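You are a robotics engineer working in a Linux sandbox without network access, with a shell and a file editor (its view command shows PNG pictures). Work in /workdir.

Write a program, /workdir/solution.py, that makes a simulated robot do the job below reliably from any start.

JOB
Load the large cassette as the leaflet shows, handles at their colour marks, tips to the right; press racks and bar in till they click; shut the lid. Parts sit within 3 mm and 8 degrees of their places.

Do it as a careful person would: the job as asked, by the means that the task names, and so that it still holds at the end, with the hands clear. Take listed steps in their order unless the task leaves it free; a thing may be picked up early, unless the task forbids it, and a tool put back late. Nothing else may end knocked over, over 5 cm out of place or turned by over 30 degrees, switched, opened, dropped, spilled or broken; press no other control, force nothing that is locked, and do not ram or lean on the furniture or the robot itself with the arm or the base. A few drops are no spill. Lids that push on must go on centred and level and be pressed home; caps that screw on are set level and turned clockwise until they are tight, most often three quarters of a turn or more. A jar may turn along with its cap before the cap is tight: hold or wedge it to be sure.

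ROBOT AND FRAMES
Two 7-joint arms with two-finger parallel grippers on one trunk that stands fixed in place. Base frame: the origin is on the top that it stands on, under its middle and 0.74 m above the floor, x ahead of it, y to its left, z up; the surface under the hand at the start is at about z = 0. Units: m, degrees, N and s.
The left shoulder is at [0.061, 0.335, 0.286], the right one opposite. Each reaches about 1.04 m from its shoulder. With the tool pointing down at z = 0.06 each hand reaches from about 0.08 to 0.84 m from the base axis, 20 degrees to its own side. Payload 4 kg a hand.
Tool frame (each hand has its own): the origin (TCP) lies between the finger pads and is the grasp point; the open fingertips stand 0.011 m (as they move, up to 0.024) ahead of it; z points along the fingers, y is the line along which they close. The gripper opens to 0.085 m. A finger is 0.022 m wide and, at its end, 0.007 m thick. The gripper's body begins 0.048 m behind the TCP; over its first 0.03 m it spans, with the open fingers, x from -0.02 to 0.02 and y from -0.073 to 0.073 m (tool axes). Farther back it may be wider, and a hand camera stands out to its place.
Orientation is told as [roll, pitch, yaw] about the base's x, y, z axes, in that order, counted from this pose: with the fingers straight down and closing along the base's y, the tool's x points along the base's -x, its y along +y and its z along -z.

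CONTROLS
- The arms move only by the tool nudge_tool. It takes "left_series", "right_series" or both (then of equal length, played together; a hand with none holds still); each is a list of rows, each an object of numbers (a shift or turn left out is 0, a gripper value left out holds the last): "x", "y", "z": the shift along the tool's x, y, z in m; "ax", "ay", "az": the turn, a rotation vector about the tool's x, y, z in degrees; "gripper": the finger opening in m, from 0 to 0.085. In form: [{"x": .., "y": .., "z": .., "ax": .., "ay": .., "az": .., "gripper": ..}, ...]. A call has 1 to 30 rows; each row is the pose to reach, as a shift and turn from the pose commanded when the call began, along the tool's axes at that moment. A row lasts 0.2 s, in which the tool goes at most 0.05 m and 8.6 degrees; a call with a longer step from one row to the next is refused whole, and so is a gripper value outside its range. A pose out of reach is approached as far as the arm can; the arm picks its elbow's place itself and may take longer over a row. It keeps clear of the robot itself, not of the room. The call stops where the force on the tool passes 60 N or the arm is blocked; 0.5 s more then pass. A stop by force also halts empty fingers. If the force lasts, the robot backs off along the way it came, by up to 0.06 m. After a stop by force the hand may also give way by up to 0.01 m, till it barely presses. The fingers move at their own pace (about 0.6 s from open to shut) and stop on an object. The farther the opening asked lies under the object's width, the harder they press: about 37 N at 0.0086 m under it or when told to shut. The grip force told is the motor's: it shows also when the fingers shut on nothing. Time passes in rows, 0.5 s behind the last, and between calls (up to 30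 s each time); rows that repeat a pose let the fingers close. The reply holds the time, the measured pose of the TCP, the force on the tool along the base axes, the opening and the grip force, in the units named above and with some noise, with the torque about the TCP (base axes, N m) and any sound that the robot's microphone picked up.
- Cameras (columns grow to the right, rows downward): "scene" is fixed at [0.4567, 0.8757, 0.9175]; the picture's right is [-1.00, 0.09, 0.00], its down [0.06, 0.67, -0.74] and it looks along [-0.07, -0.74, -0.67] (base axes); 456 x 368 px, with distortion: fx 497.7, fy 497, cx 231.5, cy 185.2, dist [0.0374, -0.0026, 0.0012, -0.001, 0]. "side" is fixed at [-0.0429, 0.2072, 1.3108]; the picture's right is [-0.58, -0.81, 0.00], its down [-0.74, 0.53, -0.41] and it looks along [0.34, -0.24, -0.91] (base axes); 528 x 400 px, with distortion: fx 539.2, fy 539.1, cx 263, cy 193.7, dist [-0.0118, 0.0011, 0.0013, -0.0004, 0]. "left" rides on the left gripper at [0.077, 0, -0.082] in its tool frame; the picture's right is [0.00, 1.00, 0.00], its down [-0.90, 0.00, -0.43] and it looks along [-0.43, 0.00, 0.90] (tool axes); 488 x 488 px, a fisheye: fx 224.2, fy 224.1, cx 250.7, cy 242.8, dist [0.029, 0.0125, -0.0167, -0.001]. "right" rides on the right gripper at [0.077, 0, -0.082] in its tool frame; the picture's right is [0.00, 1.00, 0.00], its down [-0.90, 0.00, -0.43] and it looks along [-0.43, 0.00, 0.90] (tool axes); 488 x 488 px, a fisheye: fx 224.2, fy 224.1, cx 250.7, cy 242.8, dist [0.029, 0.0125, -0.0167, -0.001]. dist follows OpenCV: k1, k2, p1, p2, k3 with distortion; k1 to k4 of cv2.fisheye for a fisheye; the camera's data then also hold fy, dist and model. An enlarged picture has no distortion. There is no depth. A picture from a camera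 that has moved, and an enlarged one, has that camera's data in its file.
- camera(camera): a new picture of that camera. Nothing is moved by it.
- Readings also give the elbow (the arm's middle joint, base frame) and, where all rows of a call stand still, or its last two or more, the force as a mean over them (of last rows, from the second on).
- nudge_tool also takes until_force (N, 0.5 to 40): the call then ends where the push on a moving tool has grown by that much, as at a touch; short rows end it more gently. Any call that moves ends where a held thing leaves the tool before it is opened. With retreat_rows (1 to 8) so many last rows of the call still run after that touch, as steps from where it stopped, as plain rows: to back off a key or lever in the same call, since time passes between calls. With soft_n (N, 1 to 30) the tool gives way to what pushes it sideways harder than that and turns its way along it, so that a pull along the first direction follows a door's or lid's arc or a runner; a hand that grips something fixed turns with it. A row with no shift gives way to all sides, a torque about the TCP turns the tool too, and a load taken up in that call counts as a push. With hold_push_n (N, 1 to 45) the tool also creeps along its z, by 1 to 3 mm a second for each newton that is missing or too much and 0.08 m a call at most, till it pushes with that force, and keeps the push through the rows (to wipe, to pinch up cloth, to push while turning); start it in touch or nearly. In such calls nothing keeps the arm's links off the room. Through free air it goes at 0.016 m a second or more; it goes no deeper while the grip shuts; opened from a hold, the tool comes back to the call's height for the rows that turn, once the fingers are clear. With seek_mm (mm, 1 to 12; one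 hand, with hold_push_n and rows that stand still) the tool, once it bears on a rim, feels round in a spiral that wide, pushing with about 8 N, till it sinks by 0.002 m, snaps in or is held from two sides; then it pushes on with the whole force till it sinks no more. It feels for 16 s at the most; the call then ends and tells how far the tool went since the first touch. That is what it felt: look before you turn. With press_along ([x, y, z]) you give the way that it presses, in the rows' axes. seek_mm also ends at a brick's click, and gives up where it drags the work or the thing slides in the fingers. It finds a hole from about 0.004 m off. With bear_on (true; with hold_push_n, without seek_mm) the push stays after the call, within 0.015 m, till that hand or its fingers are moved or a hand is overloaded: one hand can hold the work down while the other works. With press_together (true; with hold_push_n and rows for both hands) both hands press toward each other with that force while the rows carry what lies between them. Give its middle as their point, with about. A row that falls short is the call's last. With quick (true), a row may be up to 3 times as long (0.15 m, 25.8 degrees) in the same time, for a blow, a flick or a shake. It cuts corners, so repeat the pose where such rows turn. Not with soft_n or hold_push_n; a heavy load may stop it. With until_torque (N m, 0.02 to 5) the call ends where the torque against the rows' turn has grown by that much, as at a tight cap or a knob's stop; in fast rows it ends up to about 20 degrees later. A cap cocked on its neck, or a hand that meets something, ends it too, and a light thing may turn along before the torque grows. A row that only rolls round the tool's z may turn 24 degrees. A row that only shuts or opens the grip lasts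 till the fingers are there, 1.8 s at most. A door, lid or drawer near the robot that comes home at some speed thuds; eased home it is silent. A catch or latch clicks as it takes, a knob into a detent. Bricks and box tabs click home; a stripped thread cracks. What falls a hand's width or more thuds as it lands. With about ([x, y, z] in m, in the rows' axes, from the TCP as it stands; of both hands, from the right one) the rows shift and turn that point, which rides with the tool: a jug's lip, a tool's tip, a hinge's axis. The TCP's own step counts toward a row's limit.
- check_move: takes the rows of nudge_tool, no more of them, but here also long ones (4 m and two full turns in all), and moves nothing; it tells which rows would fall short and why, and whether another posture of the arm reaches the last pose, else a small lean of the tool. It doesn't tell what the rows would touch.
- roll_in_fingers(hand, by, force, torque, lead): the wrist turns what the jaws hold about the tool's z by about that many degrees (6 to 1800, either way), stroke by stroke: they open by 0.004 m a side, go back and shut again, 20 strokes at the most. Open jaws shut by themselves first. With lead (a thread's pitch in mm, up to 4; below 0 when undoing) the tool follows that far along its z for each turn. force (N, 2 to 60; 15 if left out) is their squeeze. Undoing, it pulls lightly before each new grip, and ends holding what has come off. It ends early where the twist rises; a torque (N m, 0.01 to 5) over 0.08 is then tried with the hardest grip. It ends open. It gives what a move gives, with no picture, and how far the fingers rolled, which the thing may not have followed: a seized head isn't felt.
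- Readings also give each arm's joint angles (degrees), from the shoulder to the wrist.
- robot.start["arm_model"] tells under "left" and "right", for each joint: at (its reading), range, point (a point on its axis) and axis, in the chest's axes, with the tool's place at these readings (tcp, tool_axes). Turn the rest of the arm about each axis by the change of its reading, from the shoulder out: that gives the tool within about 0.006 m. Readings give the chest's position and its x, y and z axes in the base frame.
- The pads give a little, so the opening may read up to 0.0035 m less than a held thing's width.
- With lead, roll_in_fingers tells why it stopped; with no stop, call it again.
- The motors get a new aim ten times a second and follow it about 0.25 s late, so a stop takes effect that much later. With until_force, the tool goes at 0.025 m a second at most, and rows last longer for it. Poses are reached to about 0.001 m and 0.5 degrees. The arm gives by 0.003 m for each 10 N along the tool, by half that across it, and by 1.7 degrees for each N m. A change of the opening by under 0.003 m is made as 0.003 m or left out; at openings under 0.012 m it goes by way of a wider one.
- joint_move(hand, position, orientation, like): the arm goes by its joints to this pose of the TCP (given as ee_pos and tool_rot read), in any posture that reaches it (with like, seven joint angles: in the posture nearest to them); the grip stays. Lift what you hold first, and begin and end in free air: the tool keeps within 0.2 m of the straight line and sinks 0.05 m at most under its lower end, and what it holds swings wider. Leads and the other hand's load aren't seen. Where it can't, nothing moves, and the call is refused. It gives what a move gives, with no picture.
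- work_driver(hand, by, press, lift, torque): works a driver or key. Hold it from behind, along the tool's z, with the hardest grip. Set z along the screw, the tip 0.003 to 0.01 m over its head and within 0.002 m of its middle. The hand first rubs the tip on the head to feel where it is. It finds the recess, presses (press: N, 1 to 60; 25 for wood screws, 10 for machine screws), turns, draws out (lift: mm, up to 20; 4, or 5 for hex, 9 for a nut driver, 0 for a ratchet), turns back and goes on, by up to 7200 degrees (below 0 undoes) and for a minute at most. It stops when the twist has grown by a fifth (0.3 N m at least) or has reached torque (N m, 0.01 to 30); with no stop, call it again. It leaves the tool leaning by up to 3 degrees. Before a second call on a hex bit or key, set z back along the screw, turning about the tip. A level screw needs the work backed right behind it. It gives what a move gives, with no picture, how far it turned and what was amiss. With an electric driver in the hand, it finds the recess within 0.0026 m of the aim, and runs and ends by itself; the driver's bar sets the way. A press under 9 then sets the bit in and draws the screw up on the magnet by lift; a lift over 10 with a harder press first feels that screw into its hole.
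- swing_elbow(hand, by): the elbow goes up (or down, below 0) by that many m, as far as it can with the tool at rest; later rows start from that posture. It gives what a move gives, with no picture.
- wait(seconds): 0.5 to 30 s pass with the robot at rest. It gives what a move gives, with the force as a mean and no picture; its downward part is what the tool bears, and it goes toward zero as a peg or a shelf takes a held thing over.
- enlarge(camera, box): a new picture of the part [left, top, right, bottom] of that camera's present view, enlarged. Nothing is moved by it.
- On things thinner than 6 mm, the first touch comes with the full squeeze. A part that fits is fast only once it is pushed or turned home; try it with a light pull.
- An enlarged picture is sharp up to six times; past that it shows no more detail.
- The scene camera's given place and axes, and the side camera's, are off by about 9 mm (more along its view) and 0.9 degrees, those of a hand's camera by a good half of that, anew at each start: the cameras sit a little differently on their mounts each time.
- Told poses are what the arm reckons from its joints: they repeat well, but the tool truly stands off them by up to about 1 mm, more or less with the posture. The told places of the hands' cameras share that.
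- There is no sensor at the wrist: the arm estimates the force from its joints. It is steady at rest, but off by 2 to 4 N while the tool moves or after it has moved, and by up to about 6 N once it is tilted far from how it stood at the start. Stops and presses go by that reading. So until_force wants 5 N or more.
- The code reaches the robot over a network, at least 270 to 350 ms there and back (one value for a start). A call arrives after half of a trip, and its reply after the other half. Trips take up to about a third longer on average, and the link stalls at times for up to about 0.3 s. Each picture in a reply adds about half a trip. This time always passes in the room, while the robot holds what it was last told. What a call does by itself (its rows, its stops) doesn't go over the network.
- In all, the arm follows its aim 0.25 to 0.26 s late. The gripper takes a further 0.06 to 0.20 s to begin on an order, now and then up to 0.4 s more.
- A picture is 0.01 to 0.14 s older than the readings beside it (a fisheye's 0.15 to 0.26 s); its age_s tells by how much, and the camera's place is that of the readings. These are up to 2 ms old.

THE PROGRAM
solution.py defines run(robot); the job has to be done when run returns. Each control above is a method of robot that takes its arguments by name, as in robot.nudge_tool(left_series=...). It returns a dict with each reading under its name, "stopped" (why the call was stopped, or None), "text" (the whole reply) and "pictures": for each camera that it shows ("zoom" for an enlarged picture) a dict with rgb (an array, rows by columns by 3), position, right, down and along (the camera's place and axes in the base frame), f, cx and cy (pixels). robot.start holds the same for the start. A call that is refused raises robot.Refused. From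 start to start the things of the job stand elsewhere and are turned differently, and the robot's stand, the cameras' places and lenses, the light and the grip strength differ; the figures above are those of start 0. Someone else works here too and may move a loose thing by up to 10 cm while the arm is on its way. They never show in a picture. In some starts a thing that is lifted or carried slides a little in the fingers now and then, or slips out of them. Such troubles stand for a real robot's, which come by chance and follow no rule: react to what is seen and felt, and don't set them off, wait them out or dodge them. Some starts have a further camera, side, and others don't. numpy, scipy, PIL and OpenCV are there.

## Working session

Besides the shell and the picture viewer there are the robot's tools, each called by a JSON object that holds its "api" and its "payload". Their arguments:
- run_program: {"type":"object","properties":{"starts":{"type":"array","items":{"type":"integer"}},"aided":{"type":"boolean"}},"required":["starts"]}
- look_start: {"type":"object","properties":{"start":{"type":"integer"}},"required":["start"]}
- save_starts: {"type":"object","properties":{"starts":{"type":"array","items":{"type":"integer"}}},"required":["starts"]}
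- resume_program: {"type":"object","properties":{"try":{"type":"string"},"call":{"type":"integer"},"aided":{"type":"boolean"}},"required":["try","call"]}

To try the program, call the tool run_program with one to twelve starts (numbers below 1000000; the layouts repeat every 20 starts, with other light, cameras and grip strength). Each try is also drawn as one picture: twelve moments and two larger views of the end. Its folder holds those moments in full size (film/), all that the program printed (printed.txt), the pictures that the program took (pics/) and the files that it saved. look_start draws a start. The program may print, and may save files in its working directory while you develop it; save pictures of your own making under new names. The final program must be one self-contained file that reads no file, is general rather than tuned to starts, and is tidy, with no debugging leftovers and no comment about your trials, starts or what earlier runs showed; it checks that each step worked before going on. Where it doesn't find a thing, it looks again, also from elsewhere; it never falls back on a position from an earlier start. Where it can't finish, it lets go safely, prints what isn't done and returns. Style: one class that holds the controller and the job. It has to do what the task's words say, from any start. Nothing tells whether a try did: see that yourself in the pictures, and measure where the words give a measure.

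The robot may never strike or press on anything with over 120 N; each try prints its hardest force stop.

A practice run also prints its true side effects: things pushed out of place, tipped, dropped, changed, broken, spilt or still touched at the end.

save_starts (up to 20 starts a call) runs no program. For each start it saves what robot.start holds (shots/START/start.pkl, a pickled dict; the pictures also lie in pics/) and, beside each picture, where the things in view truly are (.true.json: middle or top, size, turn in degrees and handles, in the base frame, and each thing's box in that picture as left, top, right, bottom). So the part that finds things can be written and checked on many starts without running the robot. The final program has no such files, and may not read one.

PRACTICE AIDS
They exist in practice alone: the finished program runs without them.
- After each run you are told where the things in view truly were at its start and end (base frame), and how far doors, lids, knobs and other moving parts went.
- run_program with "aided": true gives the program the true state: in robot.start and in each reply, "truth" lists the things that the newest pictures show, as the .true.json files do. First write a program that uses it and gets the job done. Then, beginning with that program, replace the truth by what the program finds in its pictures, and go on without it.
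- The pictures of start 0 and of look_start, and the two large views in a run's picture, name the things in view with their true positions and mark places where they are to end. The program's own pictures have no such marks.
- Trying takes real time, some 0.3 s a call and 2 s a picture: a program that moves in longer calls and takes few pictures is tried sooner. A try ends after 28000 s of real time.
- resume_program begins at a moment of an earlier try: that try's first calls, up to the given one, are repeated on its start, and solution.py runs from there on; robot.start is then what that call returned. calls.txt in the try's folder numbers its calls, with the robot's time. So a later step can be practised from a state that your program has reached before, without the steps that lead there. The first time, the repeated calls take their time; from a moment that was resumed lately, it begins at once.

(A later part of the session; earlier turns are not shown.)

{"api": "run_program", "payload": {"starts": [300,303,304,306,308,310,311,312,318,319], "aided": false}}

```text
start 300: the program ran to its end; ended at 872 s after 490 calls; force stops 0; side effects: none; picture: runs/029_start300/film.png
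truly, at the start (base frame, m): large steel cassette middle [0.323, -0.176, 0.018], turned 4.0 degrees; blue mirror middle [0.37, 0.057, 0.019], turned -66.0 degrees; yellow probe middle [0.427, 0.087, 0.019], turned -66.0 degrees; red scaler middle [0.28, 0.022, 0.019], turned -66.0 degrees; green plugger middle [0.397, 0.074, 0.019], turned -66.0 degrees; purple burnisher middle [0.309, 0.035, 0.019], turned -66.0 degrees; black spatula middle [0.34, 0.045, 0.019], turned -66.0 degrees; notched rack middle [0.3, -0.308, 0.009], turned -90.0 degrees; notched rack middle [0.408, -0.374, 0.006], turned -90.0 degrees; orange holding bar middle [0.285, -0.437, 0.005], turned -87.0 degrees; large cassette lid middle [0.314, -0.049, 0.125], turned to 112.0 degrees (shut 0.0, open 112.0); instrument rest middle [0.347, 0.067, 0.01], turned -66.0 degrees; leaflet middle [0.622, 0.156, 0.133], turned -79.0 degrees; red waste tray middle [0.28, 0.31, 0.014], turned -90.0 degrees; mouth prop middle [0.35, -0.7, 0.129], turned 110.0 degrees; ultraviolet cabinet door middle [0.433, -0.774, 0.237], turned to 0.0 degrees (shut 0.0, open 110.0)
truly, at the end (base frame, m): large steel cassette middle [0.323, -0.177, 0.018], turned 5.0 degrees; blue mirror middle [0.325, -0.114, 0.019], turned 5.0 degrees; yellow probe middle [0.321, -0.14, 0.019], turned 5.0 degrees; red scaler middle [0.325, -0.164, 0.019], turned 5.0 degrees; green plugger middle [0.325, -0.19, 0.019], turned 5.0 degrees; purple burnisher middle [0.328, -0.214, 0.019], turned 5.0 degrees; black spatula middle [0.333, -0.239, 0.019], turned 5.0 degrees; notched rack middle [0.286, -0.18, 0.015], turned 4.0 degrees; notched rack middle [0.36, -0.174, 0.015], turned -175.0 degrees; orange holding bar middle [0.323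, -0.177, 0.029], turned -175.0 degrees; large cassette lid middle [0.323, -0.18, 0.037], turned to -0.0 degrees (shut 0.0, open 112.0); green trap lid middle [0.29, 0.5, 0.107], turned -90.0 degrees; clogged strainer middle [0.26, 0.665, 0.04], turned -90.0 degrees; suction trap middle [0.29, 0.5, 0.049], turned -90.0 degrees; instrument rest middle [0.35, 0.068, 0.01], turned -66.0 degrees
truly, parts that move: large cassette lid turns from 0 (shut) to 112 (open) degrees: 112 at the start, -0 to 112 on the way, -0 at the end; ultraviolet cabinet door turns from 0 (shut) to 110 (open) degrees: 0 at the start, 0 to 0 on the way, 0 at the end
The cassette is loaded and shut.

start 303: the program ran to its end; ended at 886 s after 472 calls; force stops 0; side effects: none; picture: runs/029_start303/film.png
truly, at the start (base frame, m): large steel cassette middle [0.346, -0.418, 0.018], turned -6.0 degrees; blue mirror middle [0.361, -0.218, 0.019], turned -92.0 degrees; yellow probe middle [0.425, -0.216, 0.019], turned -92.0 degrees; red scaler middle [0.265, -0.21, 0.019], turned -92.0 degrees; green plugger middle [0.393, -0.215, 0.019], turned -92.0 degrees; purple burnisher middle [0.297, -0.211, 0.019], turned -92.0 degrees; black spatula middle [0.329, -0.216, 0.019], turned -92.0 degrees; notched rack middle [0.265, -0.582, 0.009], turned -101.0 degrees; notched rack middle [0.157, -0.648, 0.006], turned 100.0 degrees; orange holding bar middle [0.452, -0.609, 0.005], turned 142.0 degrees; leaflet middle [0.608, -0.194, 0.133], turned -96.0 degrees; large cassette lid middle [0.359, -0.291, 0.125], turned to 112.0 degrees (shut 0.0, open 112.0); red waste tray middle [0.28, 0.06, 0.014], turned -90.0 degrees; instrument rest middle [0.345, -0.199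, 0.01], turned -92.0 degrees; green trap lid middle [0.29, 0.25, 0.107], turned -90.0 degrees; leaflet middle [0.624, 0.37, 0.133], turned -90.0 degrees
truly, at the end (base frame, m): large steel cassette middle [0.346, -0.417, 0.018], turned -6.0 degrees; blue mirror middle [0.359, -0.356, 0.019], turned -6.0 degrees; yellow probe middle [0.353, -0.38, 0.019], turned -6.0 degrees; red scaler middle [0.349, -0.404, 0.019], turned -6.0 degrees; green plugger middle [0.346, -0.429, 0.019], turned -6.0 degrees; purple burnisher middle [0.345, -0.455, 0.019], turned -6.0 degrees; black spatula middle [0.346, -0.48, 0.019], turned -6.0 degrees; notched rack middle [0.383, -0.421, 0.015], turned 174.0 degrees; notched rack middle [0.31, -0.413, 0.015], turned -6.0 degrees; orange holding bar middle [0.346, -0.417, 0.029], turned -6.0 degrees; large cassette lid middle [0.346, -0.419, 0.037], turned to -0.0 degrees (shut 0.0, open 112.0); instrument rest middle [0.348, -0.199, 0.01], turned -92.0 degrees; clogged strainer middle [0.26, 0.415, 0.04], turned -90.0 degrees; leaflet middle [0.608, -0.194, 0.133], turned -96.0 degrees; green trap lid middle [0.29, 0.25, 0.107], turned -90.0 degrees
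truly, parts that move: large cassette lid turns from 0 (shut) to 112 (open) degrees: 112 at the start, -0 to 112 on the way, -0 at the end; ultraviolet cabinet door turns from 0 (shut) to 110 (open) degrees: 0 at the start, 0 to 0 on the way, 0 at the end
The cassette is loaded and shut.

start 304: the program ran to its end; ended at 989 s after 543 calls; force stops 0; side effects: none; picture: runs/029_start304/film.png
truly, at the start (base frame, m): large steel cassette middle [0.259, -0.565, 0.018], turned 5.0 degrees; blue mirror middle [0.351, -0.346, 0.019], turned -91.0 degrees; yellow probe middle [0.415, -0.342, 0.019], turned -91.0 degrees; red scaler middle [0.255, -0.34, 0.019], turned -91.0 degrees; green plugger middle [0.383, -0.341, 0.019], turned -91.0 degrees; purple burnisher middle [0.287, -0.34, 0.019], turned -91.0 degrees; black spatula middle [0.319, -0.344, 0.019], turned -91.0 degrees; notched rack middle [0.213, -0.705, 0.009], turned -92.0 degrees; notched rack middle [0.061, -0.702, 0.006], turned 152.0 degrees; orange holding bar middle [0.339, -0.796, 0.005], turned -102.0 degrees; green trap lid middle [0.24, 0.1, 0.107], turned -90.0 degrees; red waste tray middle [0.23, -0.09, 0.014], turned -90.0 degrees; suction trap middle [0.24, 0.1, 0.049], turned -90.0 degrees; leaflet middle [0.587, -0.261, 0.133], turned -85.0 degrees; mouth prop middle [0.3, -1.1, 0.129], turned 110.0 degrees; large cassette lid middle [0.248, -0.438, 0.125], turned to 112.0 degrees (shut 0.0, open 112.0)
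truly, at the end (base frame, m): large steel cassette middle [0.261, -0.573, 0.018], turned 5.0 degrees; blue mirror middle [0.262, -0.51, 0.019], turned 5.0 degrees; yellow probe middle [0.258, -0.535, 0.019], turned 5.0 degrees; red scaler middle [0.262, -0.56, 0.019], turned 5.0 degrees; green plugger middle [0.264, -0.585, 0.019], turned 5.0 degrees; purple burnisher middle [0.267, -0.61, 0.019], turned 5.0 degrees; black spatula middle [0.271, -0.634, 0.019], turned 5.0 degrees; notched rack middle [0.298, -0.569, 0.015], turned -175.0 degrees; notched rack middle [0.224, -0.576, 0.015], turned 5.0 degrees; orange holding bar middle [0.261, -0.573, 0.029], turned 6.0 degrees; large cassette lid middle [0.261, -0.575, 0.037], turned to -0.0 degrees (shut 0.0, open 112.0); instrument rest middle [0.338, -0.327, 0.01], turned -91.0 degrees
truly, parts that move: large cassette lid turns from 0 (shut) to 112 (open) degrees: 112 at the start, -0 to 112 on the way, -0 at the end; ultraviolet cabinet door turns from 0 (shut) to 110 (open) degrees: 0 at the start, 0 to 0 on the way, 0 at the end
Setback: stopped in row 10 (right hand): the held thing left the tool; the commanded pose is now the measured one
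Setback: stopped in row 7 (right hand): the held thing left the tool; the commanded pose is now the measured one
Setback: the fingers met something by the second rack
The cassette is loaded and shut.

start 306: the program ran to its end; ended at 777 s after 441 calls; force stops 0; side effects: none; picture: runs/029_start306/film.png
truly, at the start (base frame, m): large steel cassette middle [0.349, -0.199, 0.018], turned -170.0 degrees; blue mirror middle [0.261, 0.013, 0.019], turned -92.0 degrees; yellow probe middle [0.326, 0.015, 0.019], turned -92.0 degrees; red scaler middle [0.166, 0.021, 0.019], turned -92.0 degrees; green plugger middle [0.294, 0.016, 0.019], turned -92.0 degrees; purple burnisher middle [0.198, 0.02, 0.019], turned -92.0 degrees; black spatula middle [0.23, 0.015, 0.019], turned -92.0 degrees; notched rack middle [0.283, -0.532, 0.006], turned 112.0 degrees; notched rack middle [0.281, -0.367, 0.009], turned -116.0 degrees; orange holding bar middle [0.182, -0.444, 0.005], turned 82.0 degrees; large cassette lid middle [0.373, -0.324, 0.125], turned to 112.0 degrees (shut 0.0, open 112.0); instrument rest middle [0.245, 0.032, 0.01], turned -92.0 degrees; leaflet middle [0.651, 0.093, 0.133], turned -94.0 degrees; red waste tray middle [0.28, 0.26, 0.014], turned -90.0 degrees; mouth prop middle [0.35, -0.75, 0.129], turned 110.0 degrees; ultraviolet cabinet door middle [0.433, -0.824, 0.237], turned to 0.0 degrees (shut 0.0, open 110.0)
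truly, at the end (base frame, m): large steel cassette middle [0.349, -0.199, 0.018], turned -169.0 degrees; blue mirror middle [0.355, -0.262, 0.019], turned -169.0 degrees; yellow probe middle [0.354, -0.236, 0.019], turned -170.0 degrees; red scaler middle [0.349, -0.212, 0.019], turned -169.0 degrees; green plugger middle [0.346, -0.187, 0.019], turned -169.0 degrees; purple burnisher middle [0.34, -0.162, 0.019], turned -169.0 degrees; black spatula middle [0.333, -0.138, 0.019], turned -169.0 degrees; notched rack middle [0.386, -0.192, 0.015], turned 10.0 degrees; notched rack middle [0.313, -0.206, 0.015], turned 10.0 degrees; orange holding bar middle [0.349, -0.199, 0.029], turned -170.0 degrees; large cassette lid middle [0.349, -0.196, 0.037], turned to -0.0 degrees (shut 0.0, open 112.0); green trap lid middle [0.29, 0.45, 0.107], turned -90.0 degrees; instrument rest middle [0.246, 0.032, 0.01], turned -92.0 degrees; suction trap middle [0.29, 0.45, 0.049], turned -90.0 degrees
truly, parts that move: large cassette lid turns from 0 (shut) to 112 (open) degrees: 112 at the start, -0 to 112 on the way, -0 at the end; ultraviolet cabinet door turns from 0 (shut) to 110 (open) degrees: 0 at the start, 0 to 0 on the way, 0 at the end
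Setback: the fingers missed the second rack
The cassette is loaded and shut.

start 308: the program ran to its end; ended at 882 s after 496 calls; force stops 0; side effects: none; picture: runs/029_start308/film.png
truly, at the start (base frame, m): large steel cassette middle [0.185, -0.12, 0.018], turned 7.0 degrees; blue mirror middle [0.255, 0.086, 0.019], turned -86.0 degrees; yellow probe middle [0.318, 0.095, 0.019], turned -86.0 degrees; red scaler middle [0.158, 0.083, 0.019], turned -86.0 degrees; green plugger middle [0.286, 0.093, 0.019], turned -86.0 degrees; purple burnisher middle [0.19, 0.085, 0.019], turned -86.0 degrees; black spatula middle [0.223, 0.084, 0.019], turned -86.0 degrees; notched rack middle [0.306, -0.251, 0.009], turned -84.0 degrees; notched rack middle [0.368, -0.092, 0.006], turned 144.0 degrees; orange holding bar middle [0.275, -0.332, 0.005], turned -105.0 degrees; leaflet middle [0.611, 0.194, 0.133], turned -104.0 degrees; large cassette lid middle [0.17, 0.007, 0.125], turned to 112.0 degrees (shut 0.0, open 112.0); instrument rest middle [0.236, 0.103, 0.01], turned -86.0 degrees; red waste tray middle [0.28, 0.36, 0.014], turned -90.0 degrees
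truly, at the end (base frame, m): large steel cassette middle [0.185, -0.122, 0.018], turned 6.0 degrees; blue mirror middle [0.185, -0.058, 0.019], turned 6.0 degrees; yellow probe middle [0.183, -0.084, 0.019], turned 6.0 degrees; red scaler middle [0.185, -0.109, 0.019], turned 6.0 degrees; green plugger middle [0.189, -0.134, 0.019], turned 6.0 degrees; purple burnisher middle [0.191, -0.158, 0.019], turned 6.0 degrees; black spatula middle [0.195, -0.183, 0.019], turned 6.0 degrees; notched rack middle [0.222, -0.118, 0.015], turned 6.0 degrees; notched rack middle [0.148, -0.126, 0.015], turned -174.0 degrees; orange holding bar middle [0.185, -0.122, 0.029], turned 6.0 degrees; large cassette lid middle [0.185, -0.124, 0.037], turned to -0.0 degrees (shut 0.0, open 112.0); green trap lid middle [0.29, 0.55, 0.107], turned -90.0 degrees; suction trap middle [0.29, 0.55, 0.049], turned -90.0 degrees; clogged strainer middle [0.26, 0.715, 0.04], turned -90.0 degrees; instrument rest middle [0.238, 0.103, 0.01], turned -86.0 degrees
truly, parts that move: large cassette lid turns from 0 (shut) to 112 (open) degrees: 112 at the start, -0 to 112 on the way, -0 at the end; ultraviolet cabinet door turns from 0 (shut) to 110 (open) degrees: 0 at the start, 0 to 0 on the way, 0 at the end; ultraviolet cabinet power switch turns from 0 (shut) to 50 (open) degrees: -0 at the start, -0 to -0 on the way, -0 at the end
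The cassette is loaded and shut.

start 310: the program ran to its end; ended at 723 s after 401 calls; force stops 0; side effects: none; picture: runs/029_start310/film.png
truly, at the start (base frame, m): large steel cassette middle [0.417, -0.083, 0.018], turned 88.0 degrees; blue mirror middle [0.334, 0.18, 0.019], turned -76.0 degrees; yellow probe middle [0.395, 0.2, 0.019], turned -76.0 degrees; red scaler middle [0.24, 0.161, 0.019], turned -76.0 degrees; green plugger middle [0.364, 0.192, 0.019], turned -76.0 degrees; purple burnisher middle [0.271, 0.169, 0.019], turned -76.0 degrees; black spatula middle [0.303, 0.173, 0.019], turned -76.0 degrees; notched rack middle [0.201, -0.212, 0.006], turned -97.0 degrees; notched rack middle [0.37, -0.284, 0.009], turned -95.0 degrees; orange holding bar middle [0.44, -0.348, 0.005], turned 91.0 degrees; large cassette lid middle [0.29, -0.077, 0.125], turned to 112.0 degrees (shut 0.0, open 112.0); instrument rest middle [0.314, 0.194, 0.01], turned -76.0 degrees; leaflet middle [0.66, 0.257, 0.133], turned -90.0 degrees; red waste tray middle [0.28, 0.41, 0.014], turned -90.0 degrees
truly, at the end (base frame, m): large steel cassette middle [0.417, -0.083, 0.018], turned 88.0 degrees; blue mirror middle [0.354, -0.075, 0.019], turned 88.0 degrees; yellow probe middle [0.379, -0.08, 0.019], turned 88.0 degrees; red scaler middle [0.404, -0.081, 0.019], turned 88.0 degrees; green plugger middle [0.429, -0.081, 0.019], turned 88.0 degrees; purple burnisher middle [0.455, -0.083, 0.019], turned 88.0 degrees; black spatula middle [0.48, -0.08, 0.019], turned 88.0 degrees; notched rack middle [0.415, -0.12, 0.015], turned 88.0 degrees; notched rack middle [0.418, -0.046, 0.015], turned -92.0 degrees; orange holding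 bar middle [0.417, -0.083, 0.029], turned 88.0 degrees; large cassette lid middle [0.419, -0.083, 0.037], turned to -0.0 degrees (shut 0.0, open 112.0); green trap lid middle [0.29, 0.6, 0.107], turned -90.0 degrees; suction trap middle [0.29, 0.6, 0.049], turned -90.0 degrees; clogged strainer middle [0.26, 0.765, 0.04], turned -90.0 degrees; red waste tray middle [0.28, 0.41, 0.014], turned -90.0 degrees
truly, parts that move: large cassette lid turns from 0 (shut) to 112 (open) degrees: 112 at the start, -0 to 112 on the way, -0 at the end; ultraviolet cabinet door turns from 0 (shut) to 110 (open) degrees: 0 at the start, 0 to 0 on the way, 0 at the end; ultraviolet cabinet power switch turns from 0 (shut) to 50 (open) degrees: -0 at the start, -0 to -0 on the way, -0 at the end
The cassette is loaded and shut.

start 311: the program ran to its end; ended at 896 s after 490 calls; force stops 0; side effects: none; picture: runs/029_start311/film.png
truly, at the start (base frame, m): large steel cassette middle [0.256, -0.097, 0.018], turned 177.0 degrees; blue mirror middle [0.291, 0.107, 0.019], turned -94.0 degrees; yellow probe middle [0.356, 0.108, 0.019], turned -94.0 degrees; red scaler middle [0.196, 0.119, 0.019], turned -94.0 degrees; green plugger middle [0.324, 0.11, 0.019], turned -94.0 degrees; purple burnisher middle [0.228, 0.116, 0.019], turned -94.0 degrees; black spatula middle [0.26, 0.111, 0.019], turned -94.0 degrees; notched rack middle [0.421, -0.108, 0.006], turned 4.0 degrees; notched rack middle [0.344, -0.274, 0.006], turned 84.0 degrees; orange holding bar middle [0.204, -0.35, 0.005], turned -114.0 degrees; leaflet middle [0.608, 0.157, 0.133], turned -75.0 degrees; large cassette lid middle [0.248, -0.224, 0.125], turned to 112.0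 degrees (shut 0.0, open 112.0); instrument rest middle [0.276, 0.127, 0.01], turned -94.0 degrees; red waste tray middle [0.28, 0.36, 0.014], turned -90.0 degrees; mouth prop middle [0.35, -0.65, 0.129], turned 110.0 degrees; green trap lid middle [0.29, 0.55, 0.107], turned -90.0 degrees
truly, at the end (base frame, m): large steel cassette middle [0.257, -0.097, 0.018], turned 176.0 degrees; blue mirror middle [0.248, -0.159, 0.019], turned 176.0 degrees; yellow probe middle [0.254, -0.134, 0.019], turned 176.0 degrees; red scaler middle [0.255, -0.109, 0.019], turned 176.0 degrees; green plugger middle [0.255, -0.084, 0.019], turned 176.0 degrees; purple burnisher middle [0.258, -0.059, 0.019], turned 176.0 degrees; black spatula middle [0.255, -0.034, 0.019], turned 176.0 degrees; notched rack middle [0.22, -0.094, 0.015], turned 176.0 degrees; notched rack middle [0.294, -0.099, 0.015], turned -4.0 degrees; orange holding bar middle [0.257, -0.097, 0.029], turned -4.0 degrees; green trap lid middle [0.29, 0.55, 0.107], turned -90.0 degrees; large cassette lid middle [0.257, -0.094, 0.037], turned to -0.0 degrees (shut 0.0, open 112.0); instrument rest middle [0.278, 0.127, 0.01], turned -94.0 degrees; suction trap middle [0.29, 0.55, 0.049], turned -90.0 degrees
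truly, parts that move: large cassette lid turns from 0 (shut) to 112 (open) degrees: 112 at the start, -0 to 112 on the way, -0 at the end; ultraviolet cabinet door turns from 0 (shut) to 110 (open) degrees: 0 at the start, 0 to 0 on the way, 0 at the end; ultraviolet cabinet power switch turns from 0 (shut) to 50 (open) degrees: -0 at the start, -0 to -0 on the way, -0 at the end
Setback: stopped in row 5 (right hand): the held thing left the tool; the commanded pose is now the measured one
The cassette is loaded and shut.

start 312: the program ran to its end; ended at 801 s after 442 calls; force stops 0; side effects: none; picture: runs/029_start312/film.png
truly, at the start (base frame, m): large steel cassette middle [0.269, -0.11, 0.018], turned 8.0 degrees; blue mirror middle [0.325, 0.129, 0.019], turned -70.0 degrees; yellow probe middle [0.384, 0.155, 0.019], turned -70.0 degrees; red scaler middle [0.233, 0.101, 0.019], turned -70.0 degrees; green plugger middle [0.353, 0.144, 0.019], turned -70.0 degrees; purple burnisher middle [0.263, 0.112, 0.019], turned -70.0 degrees; black spatula middle [0.294, 0.119, 0.019], turned -70.0 degrees; notched rack middle [0.37, -0.243, 0.009], turned -86.0 degrees; notched rack middle [0.335, -0.33, 0.006], turned 121.0 degrees; orange holding bar middle [0.292, -0.432, 0.005], turned -68.0 degrees; large cassette lid middle [0.251, 0.016, 0.125], turned to 112.0 degrees (shut 0.0, open 112.0); leaflet middle [0.646, 0.12, 0.133], turned -95.0 degrees; instrument rest middle [0.303, 0.141, 0.01], turned -70.0 degrees; red waste tray middle [0.28, 0.36, 0.014], turned -90.0 degrees
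truly, at the end (base frame, m): large steel cassette middle [0.269, -0.114, 0.018], turned 7.0 degrees; blue mirror middle [0.268, -0.051, 0.019], turned 7.0 degrees; yellow probe middle [0.267, -0.077, 0.019], turned 7.0 degrees; red scaler middle [0.27, -0.101, 0.019], turned 7.0 degrees; green plugger middle [0.273, -0.126, 0.019], turned 7.0 degrees; purple burnisher middle [0.276, -0.151, 0.019], turned 7.0 degrees; black spatula middle [0.282, -0.176, 0.019], turned 7.0 degrees; notched rack middle [0.306, -0.11, 0.015], turned 7.0 degrees; notched rack middle [0.233, -0.119, 0.015], turned 7.0 degrees; orange holding bar middle [0.269, -0.114, 0.029], turned 7.0 degrees; large cassette lid middle [0.27, -0.117, 0.037], turned to -0.0 degrees (shut 0.0, open 112.0); green trap lid middle [0.29, 0.55, 0.107], turned -90.0 degrees; suction trap middle [0.29, 0.55, 0.049], turned -90.0 degrees; clogged strainer middle [0.26, 0.715, 0.04], turned -90.0 degrees; instrument rest middle [0.304, 0.141, 0.01], turned -70.0 degrees
truly, parts that move: large cassette lid turns from 0 (shut) to 112 (open) degrees: 112 at the start, -0 to 112 on the way, -0 at the end; ultraviolet cabinet door turns from 0 (shut) to 110 (open) degrees: 0 at the start, 0 to 0 on the way, 0 at the end; ultraviolet cabinet power switch turns from 0 (shut) to 50 (open) degrees: -0 at the start, -0 to -0 on the way, -0 at the end
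The cassette is loaded and shut.

start 318: the program ran to its end; ended at 754 s after 437 calls; force stops 0; side effects: none; picture: runs/029_start318/film.png
truly, at the start (base frame, m): large steel cassette middle [0.383, -0.119, 0.018], turned -84.0 degrees; blue mirror middle [0.356, 0.142, 0.019], turned -55.0 degrees; yellow probe middle [0.406, 0.183, 0.019], turned -55.0 degrees; red scaler middle [0.275, 0.091, 0.019], turned -55.0 degrees; green plugger middle [0.38, 0.164, 0.019], turned -55.0 degrees; purple burnisher middle [0.301, 0.109, 0.019], turned -55.0 degrees; black spatula middle [0.329, 0.125, 0.019], turned -55.0 degrees; notched rack middle [0.354, -0.262, 0.009], turned -89.0 degrees; notched rack middle [0.155, -0.04, 0.006], turned 4.0 degrees; orange holding bar middle [0.312, -0.341, 0.005], turned -71.0 degrees; large cassette lid middle [0.51, -0.107, 0.125], turned to 112.0 degrees (shut 0.0, open 112.0); leaflet middle [0.644, 0.122, 0.133], turned -97.0 degrees; instrument rest middle [0.332, 0.148, 0.01], turned -55.0 degrees; red waste tray middle [0.28, 0.36, 0.014], turned -90.0 degrees; green trap lid middle [0.29, 0.55, 0.107], turned -90.0 degrees
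truly, at the end (base frame, m): large steel cassette middle [0.384, -0.119, 0.018], turned -85.0 degrees; blue mirror middle [0.447, -0.119, 0.019], turned -85.0 degrees; yellow probe middle [0.421, -0.118, 0.019], turned -85.0 degrees; red scaler middle [0.397, -0.12, 0.019], turned -85.0 degrees; green plugger middle [0.372, -0.122, 0.019], turned -85.0 degrees; purple burnisher middle [0.347, -0.125, 0.019], turned -85.0 degrees; black spatula middle [0.322, -0.129, 0.019], turned -85.0 degrees; notched rack middle [0.381, -0.082, 0.015], turned 95.0 degrees; notched rack middle [0.387, -0.156, 0.015], turned 95.0 degrees; orange holding bar middle [0.384, -0.119, 0.029], turned 95.0 degrees; green trap lid middle [0.29, 0.55, 0.107], turned -90.0 degrees; large cassette lid middle [0.381, -0.119, 0.037], turned to -0.0 degrees (shut 0.0, open 112.0); suction trap middle [0.29, 0.55, 0.049], turned -90.0 degrees; clogged strainer middle [0.26, 0.715, 0.04], turned -90.0 degrees
truly, parts that move: large cassette lid turns from 0 (shut) to 112 (open) degrees: 112 at the start, -0 to 112 on the way, -0 at the end; ultraviolet cabinet door turns from 0 (shut) to 110 (open) degrees: 0 at the start, 0 to 0 on the way, 0 at the end; ultraviolet cabinet power switch turns from 0 (shut) to 50 (open) degrees: -0 at the start, -0 to -0 on the way, -0 at the end
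The cassette is loaded and shut.

start 319: the program ran to its end; ended at 1070 s after 586 calls; force stops 0; side effects: none; picture: runs/029_start319/film.png
truly, at the start (base frame, m): large steel cassette middle [0.323, -0.311, 0.018], turned -88.0 degrees; blue mirror middle [0.216, -0.056, 0.019], turned -70.0 degrees; yellow probe middle [0.274, -0.03, 0.019], turned -70.0 degrees; red scaler middle [0.124, -0.084, 0.019], turned -70.0 degrees; green plugger middle [0.244, -0.041, 0.019], turned -70.0 degrees; purple burnisher middle [0.154, -0.073, 0.019], turned -70.0 degrees; black spatula middle [0.185, -0.066, 0.019], turned -70.0 degrees; notched rack middle [0.383, -0.514, 0.006], turned 67.0 degrees; notched rack middle [0.152, -0.583, 0.006], turned -77.0 degrees; orange holding bar middle [0.172, -0.485, 0.005], turned -113.0 degrees; large cassette lid middle [0.45, -0.307, 0.125], turned to 112.0 degrees (shut 0.0, open 112.0); leaflet middle [0.613, -0.085, 0.133], turned -85.0 degrees; instrument rest middle [0.194, -0.044, 0.01], turned -70.0 degrees; red waste tray middle [0.28, 0.16, 0.014], turned -90.0 degrees; mouth prop middle [0.35, -0.85, 0.129], turned 110.0 degrees
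truly, at the end (base frame, m): large steel cassette middle [0.321, -0.311, 0.018], turned -88.0 degrees; blue mirror middle [0.383, -0.316, 0.019], turned -88.0 degrees; yellow probe middle [0.359, -0.311, 0.019], turned -88.0 degrees; red scaler middle [0.333, -0.313, 0.019], turned -88.0 degrees; green plugger middle [0.309, -0.314, 0.019], turned -89.0 degrees; purple burnisher middle [0.284, -0.315, 0.019], turned -88.0 degrees; black spatula middle [0.258, -0.319, 0.019], turned -88.0 degrees; notched rack middle [0.32, -0.274, 0.015], turned 92.0 degrees; notched rack middle [0.322, -0.348, 0.015], turned -88.0 degrees; orange holding bar middle [0.321, -0.311, 0.029], turned -88.0 degrees; large cassette lid middle [0.319, -0.311, 0.037], turned to -0.0 degrees (shut 0.0, open 112.0); green trap lid middle [0.29, 0.35, 0.107], turned -90.0 degrees; instrument rest middle [0.196, -0.044, 0.01], turned -70.0 degrees; clogged strainer middle [0.26, 0.515, 0.04], turned -90.0 degrees; suction trap middle [0.29, 0.35, 0.049], turned -90.0 degrees
truly, parts that move: large cassette lid turns from 0 (shut) to 112 (open) degrees: 112 at the start, -0 to 112 on the way, -0 at the end; ultraviolet cabinet door turns from 0 (shut) to 110 (open) degrees: 0 at the start, 0 to 0 on the way, 0 at the end
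Setback: the fingers missed the first rack
Setback: the fingers missed the first rack
Setback: stopped in row 6 (right hand): the held thing left the tool; the commanded pose is now the measured one
Setback: the fingers missed the first rack
The cassette is loaded and shut.
```

```bash
cd /workdir && cat > dev/chk3.py <<'E'
import numpy as np
D={300:((323,-177,5),[(325,-114,19,5),(321,-140,19,5),(325,-164,19,5),(325,-190,19,5),(328,-214,19,5),(333,-239,19,5),(286,-180,15,4),(360,-174,15,-175),(323,-177,29,-175)]),
303:((346,-417,-6),[(359,-356,19,-6),(353,-380,19,-6),(349,-404,19,-6),(346,-429,19,-6),(345,-455,19,-6),(346,-480,19,-6),(383,-421,15,174),(310,-413,15,-6),(346,-417,29,-6)]),
304:((261,-573,5),[(262,-510,19,5),(258,-535,19,5),(262,-560,19,5),(264,-585,19,5),(267,-610,19,5),(271,-634,19,5),(298,-569,15,-175),(224,-576,15,5),(261,-573,29,6)]),
306:((349,-199,-169),[(355,-262,19,-169),(354,-236,19,-170),(349,-212,19,-169),(346,-187,19,-169),(340,-162,19,-169),(333,-138,19,-169),(386,-192,15,10),(313,-206,15,10),(349,-199,29,-170)]),
308:((185,-122,6),[(185,-58,19,6),(183,-84,19,6),(185,-109,19,6),(189,-134,19,6),(191,-158,19,6),(195,-183,19,6),(222,-118,15,6),(148,-126,15,-174),(185,-122,29,6)]),
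310:((417,-83,88),[(354,-75,19,88),(379,-80,19,88),(404,-81,19,88),(429,-81,19,88),(455,-83,19,88),(480,-80,19,88),(415,-120,15,88),(418,-46,15,-92),(417,-83,29,88)]),
311:((257,-97,176),[(248,-159,19,176),(254,-134,19,176),(255,-109,19,176),(255,-84,19,176),(258,-59,19,176),(255,-34,19,176),(220,-94,15,176),(294,-99,15,-4),(257,-97,29,-4)]),
312:((269,-114,7),[(268,-51,19,7),(267,-77,19,7),(270,-101,19,7),(273,-126,19,7),(276,-151,19,7),(282,-176,19,7),(306,-110,15,7),(233,-119,15,7),(269,-114,29,7)]),
318:((384,-119,-85),[(447,-119,19,-85),(421,-118,19,-85),(397,-120,19,-85),(372,-122,19,-85),(347,-125,19,-85),(322,-129,19,-85),(381,-82,15,95),(387,-156,15,95),(384,-119,29,95)]),
319:((321,-311,-88),[(383,-316,19,-88),(359,-311,19,-88),(333,-313,19,-88),(309,-314,19,-89),(284,-315,19,-88),(258,-319,19,-88),(320,-274,15,92),(322,-348,15,-88),(321,-311,29,-88)])}
N=[(6.5,62.5,19),(2,37.5,19),(2,12.5,19),(2,-12.5,19),(2,-37.5,19),(5.5,-62.5,19),None,None,(0,0,29)]
for s,(c,P) in D.items():
    a=np.radians(c[2]); R=np.array([[np.cos(a),np.sin(a),0],[-np.sin(a),np.cos(a),0],[0,0,1]]); E=[];W=[]
    for i,(p,n) in enumerate(zip(P,N)):
        q=R@(np.array(p[:3])-(c[0],c[1],0)); E.append(np.linalg.norm(q-(n or (37*np.sign(q[0]),0,15))))
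        w=p[3]-c[2]; W.append(abs((w+180)%360-180 if i<6 else (w+90)%180-90))
    print(s,np.round(E,1),'max',round(max(E),1),'deg',max(W))
E
python dev/chk3.py; cmp solution.py dev/final_026.py && echo same
```

```text
300 [1.  0.9 1.2 1.3 0.3 1.  0.3 0.3 0. ] max 1.3 deg 1
303 [0.5 1.1 0.8 0.9 1.1 1.1 0.2 0.8 0. ] max 1.1 deg 0
304 [0.2 1.8 0.4 0.3 0.8 1.2 0.8 0.3 0. ] max 1.8 deg 1
306 [0.6 0.3 0.5 1.4 0.6 1.5 0.7 0.3 0. ] max 1.5 deg 1
308 [1.2 0.5 0.8 0.7 1.1 2.1 0.2 0.2 0. ] max 2.1 deg 0
310 [1.  0.7 0.7 0.7 0.8 0.5 0.7 0.3 0. ] max 1.0 deg 0
311 [1.8 1.6 0.9 1.  0.6 0.9 0.4 0.6 0. ] max 1.8 deg 0
312 [0.2 0.7 0.6 0.5 0.4 0.6 0.6 0.9 0. ] max 0.9 deg 0
318 [1.  0.6 0.4 0.3 0.8 1.  0.3 0.3 0. ] max 1.0 deg 0
319 [1.  0.8 0.7 0.7 0.8 0.8 0.3 0.3 0. ] max 1.0 deg 1
same
```

View /workdir/runs/029_start319/film.png

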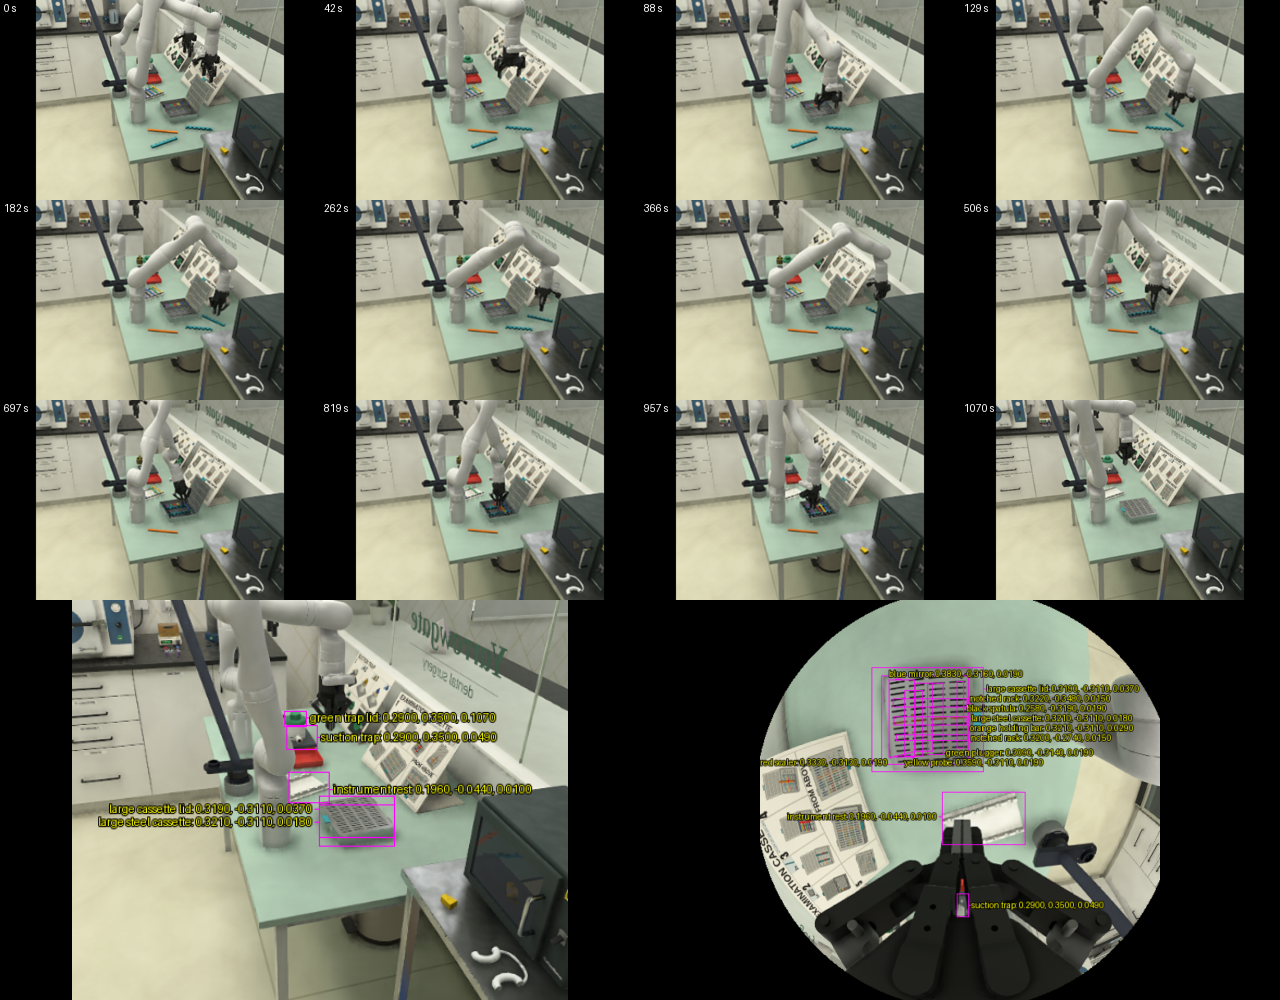

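View /workdir/runs/029_start304/film.png

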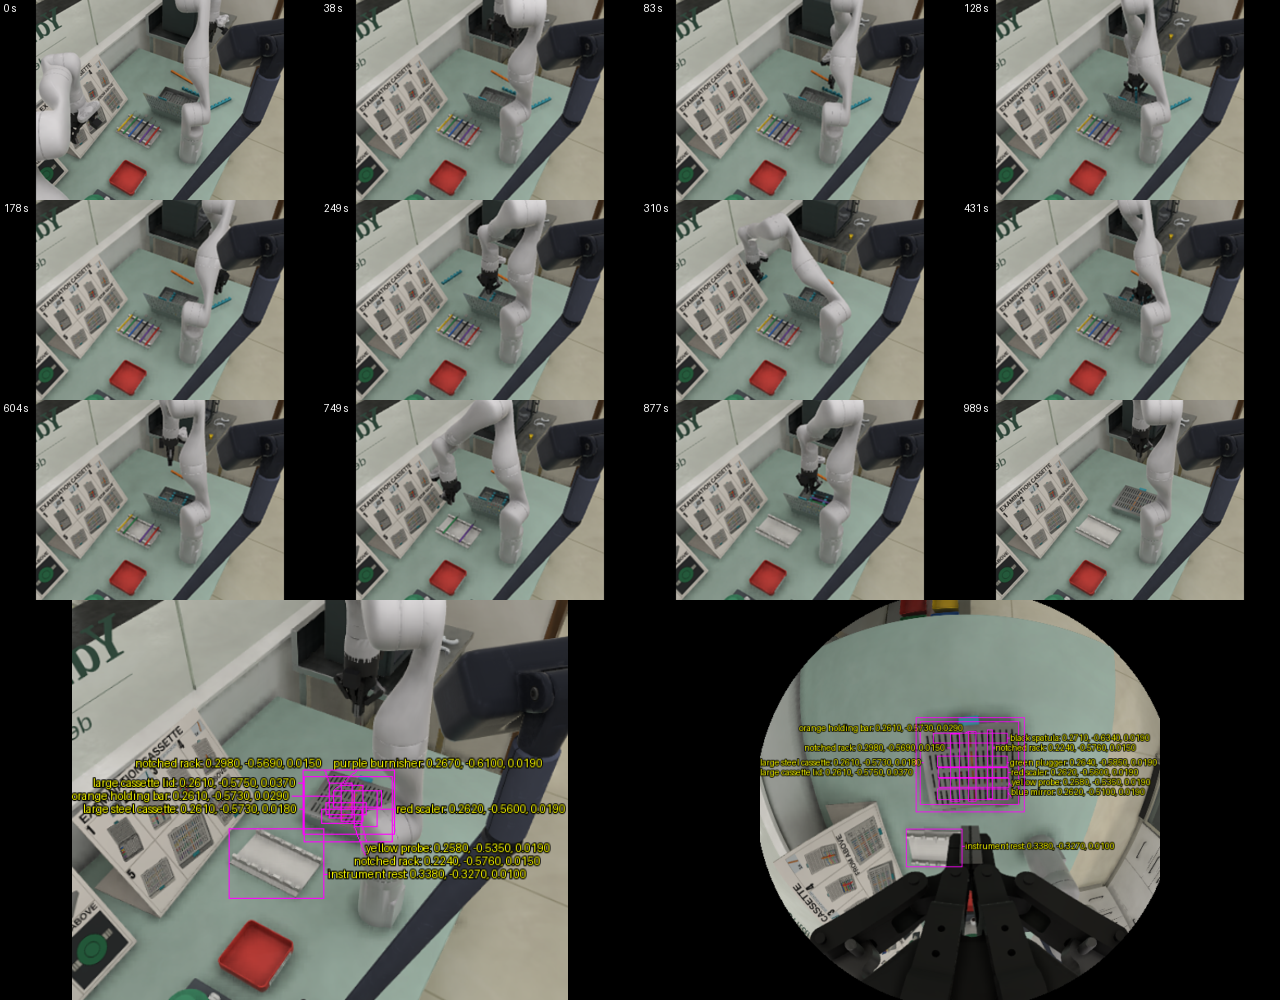

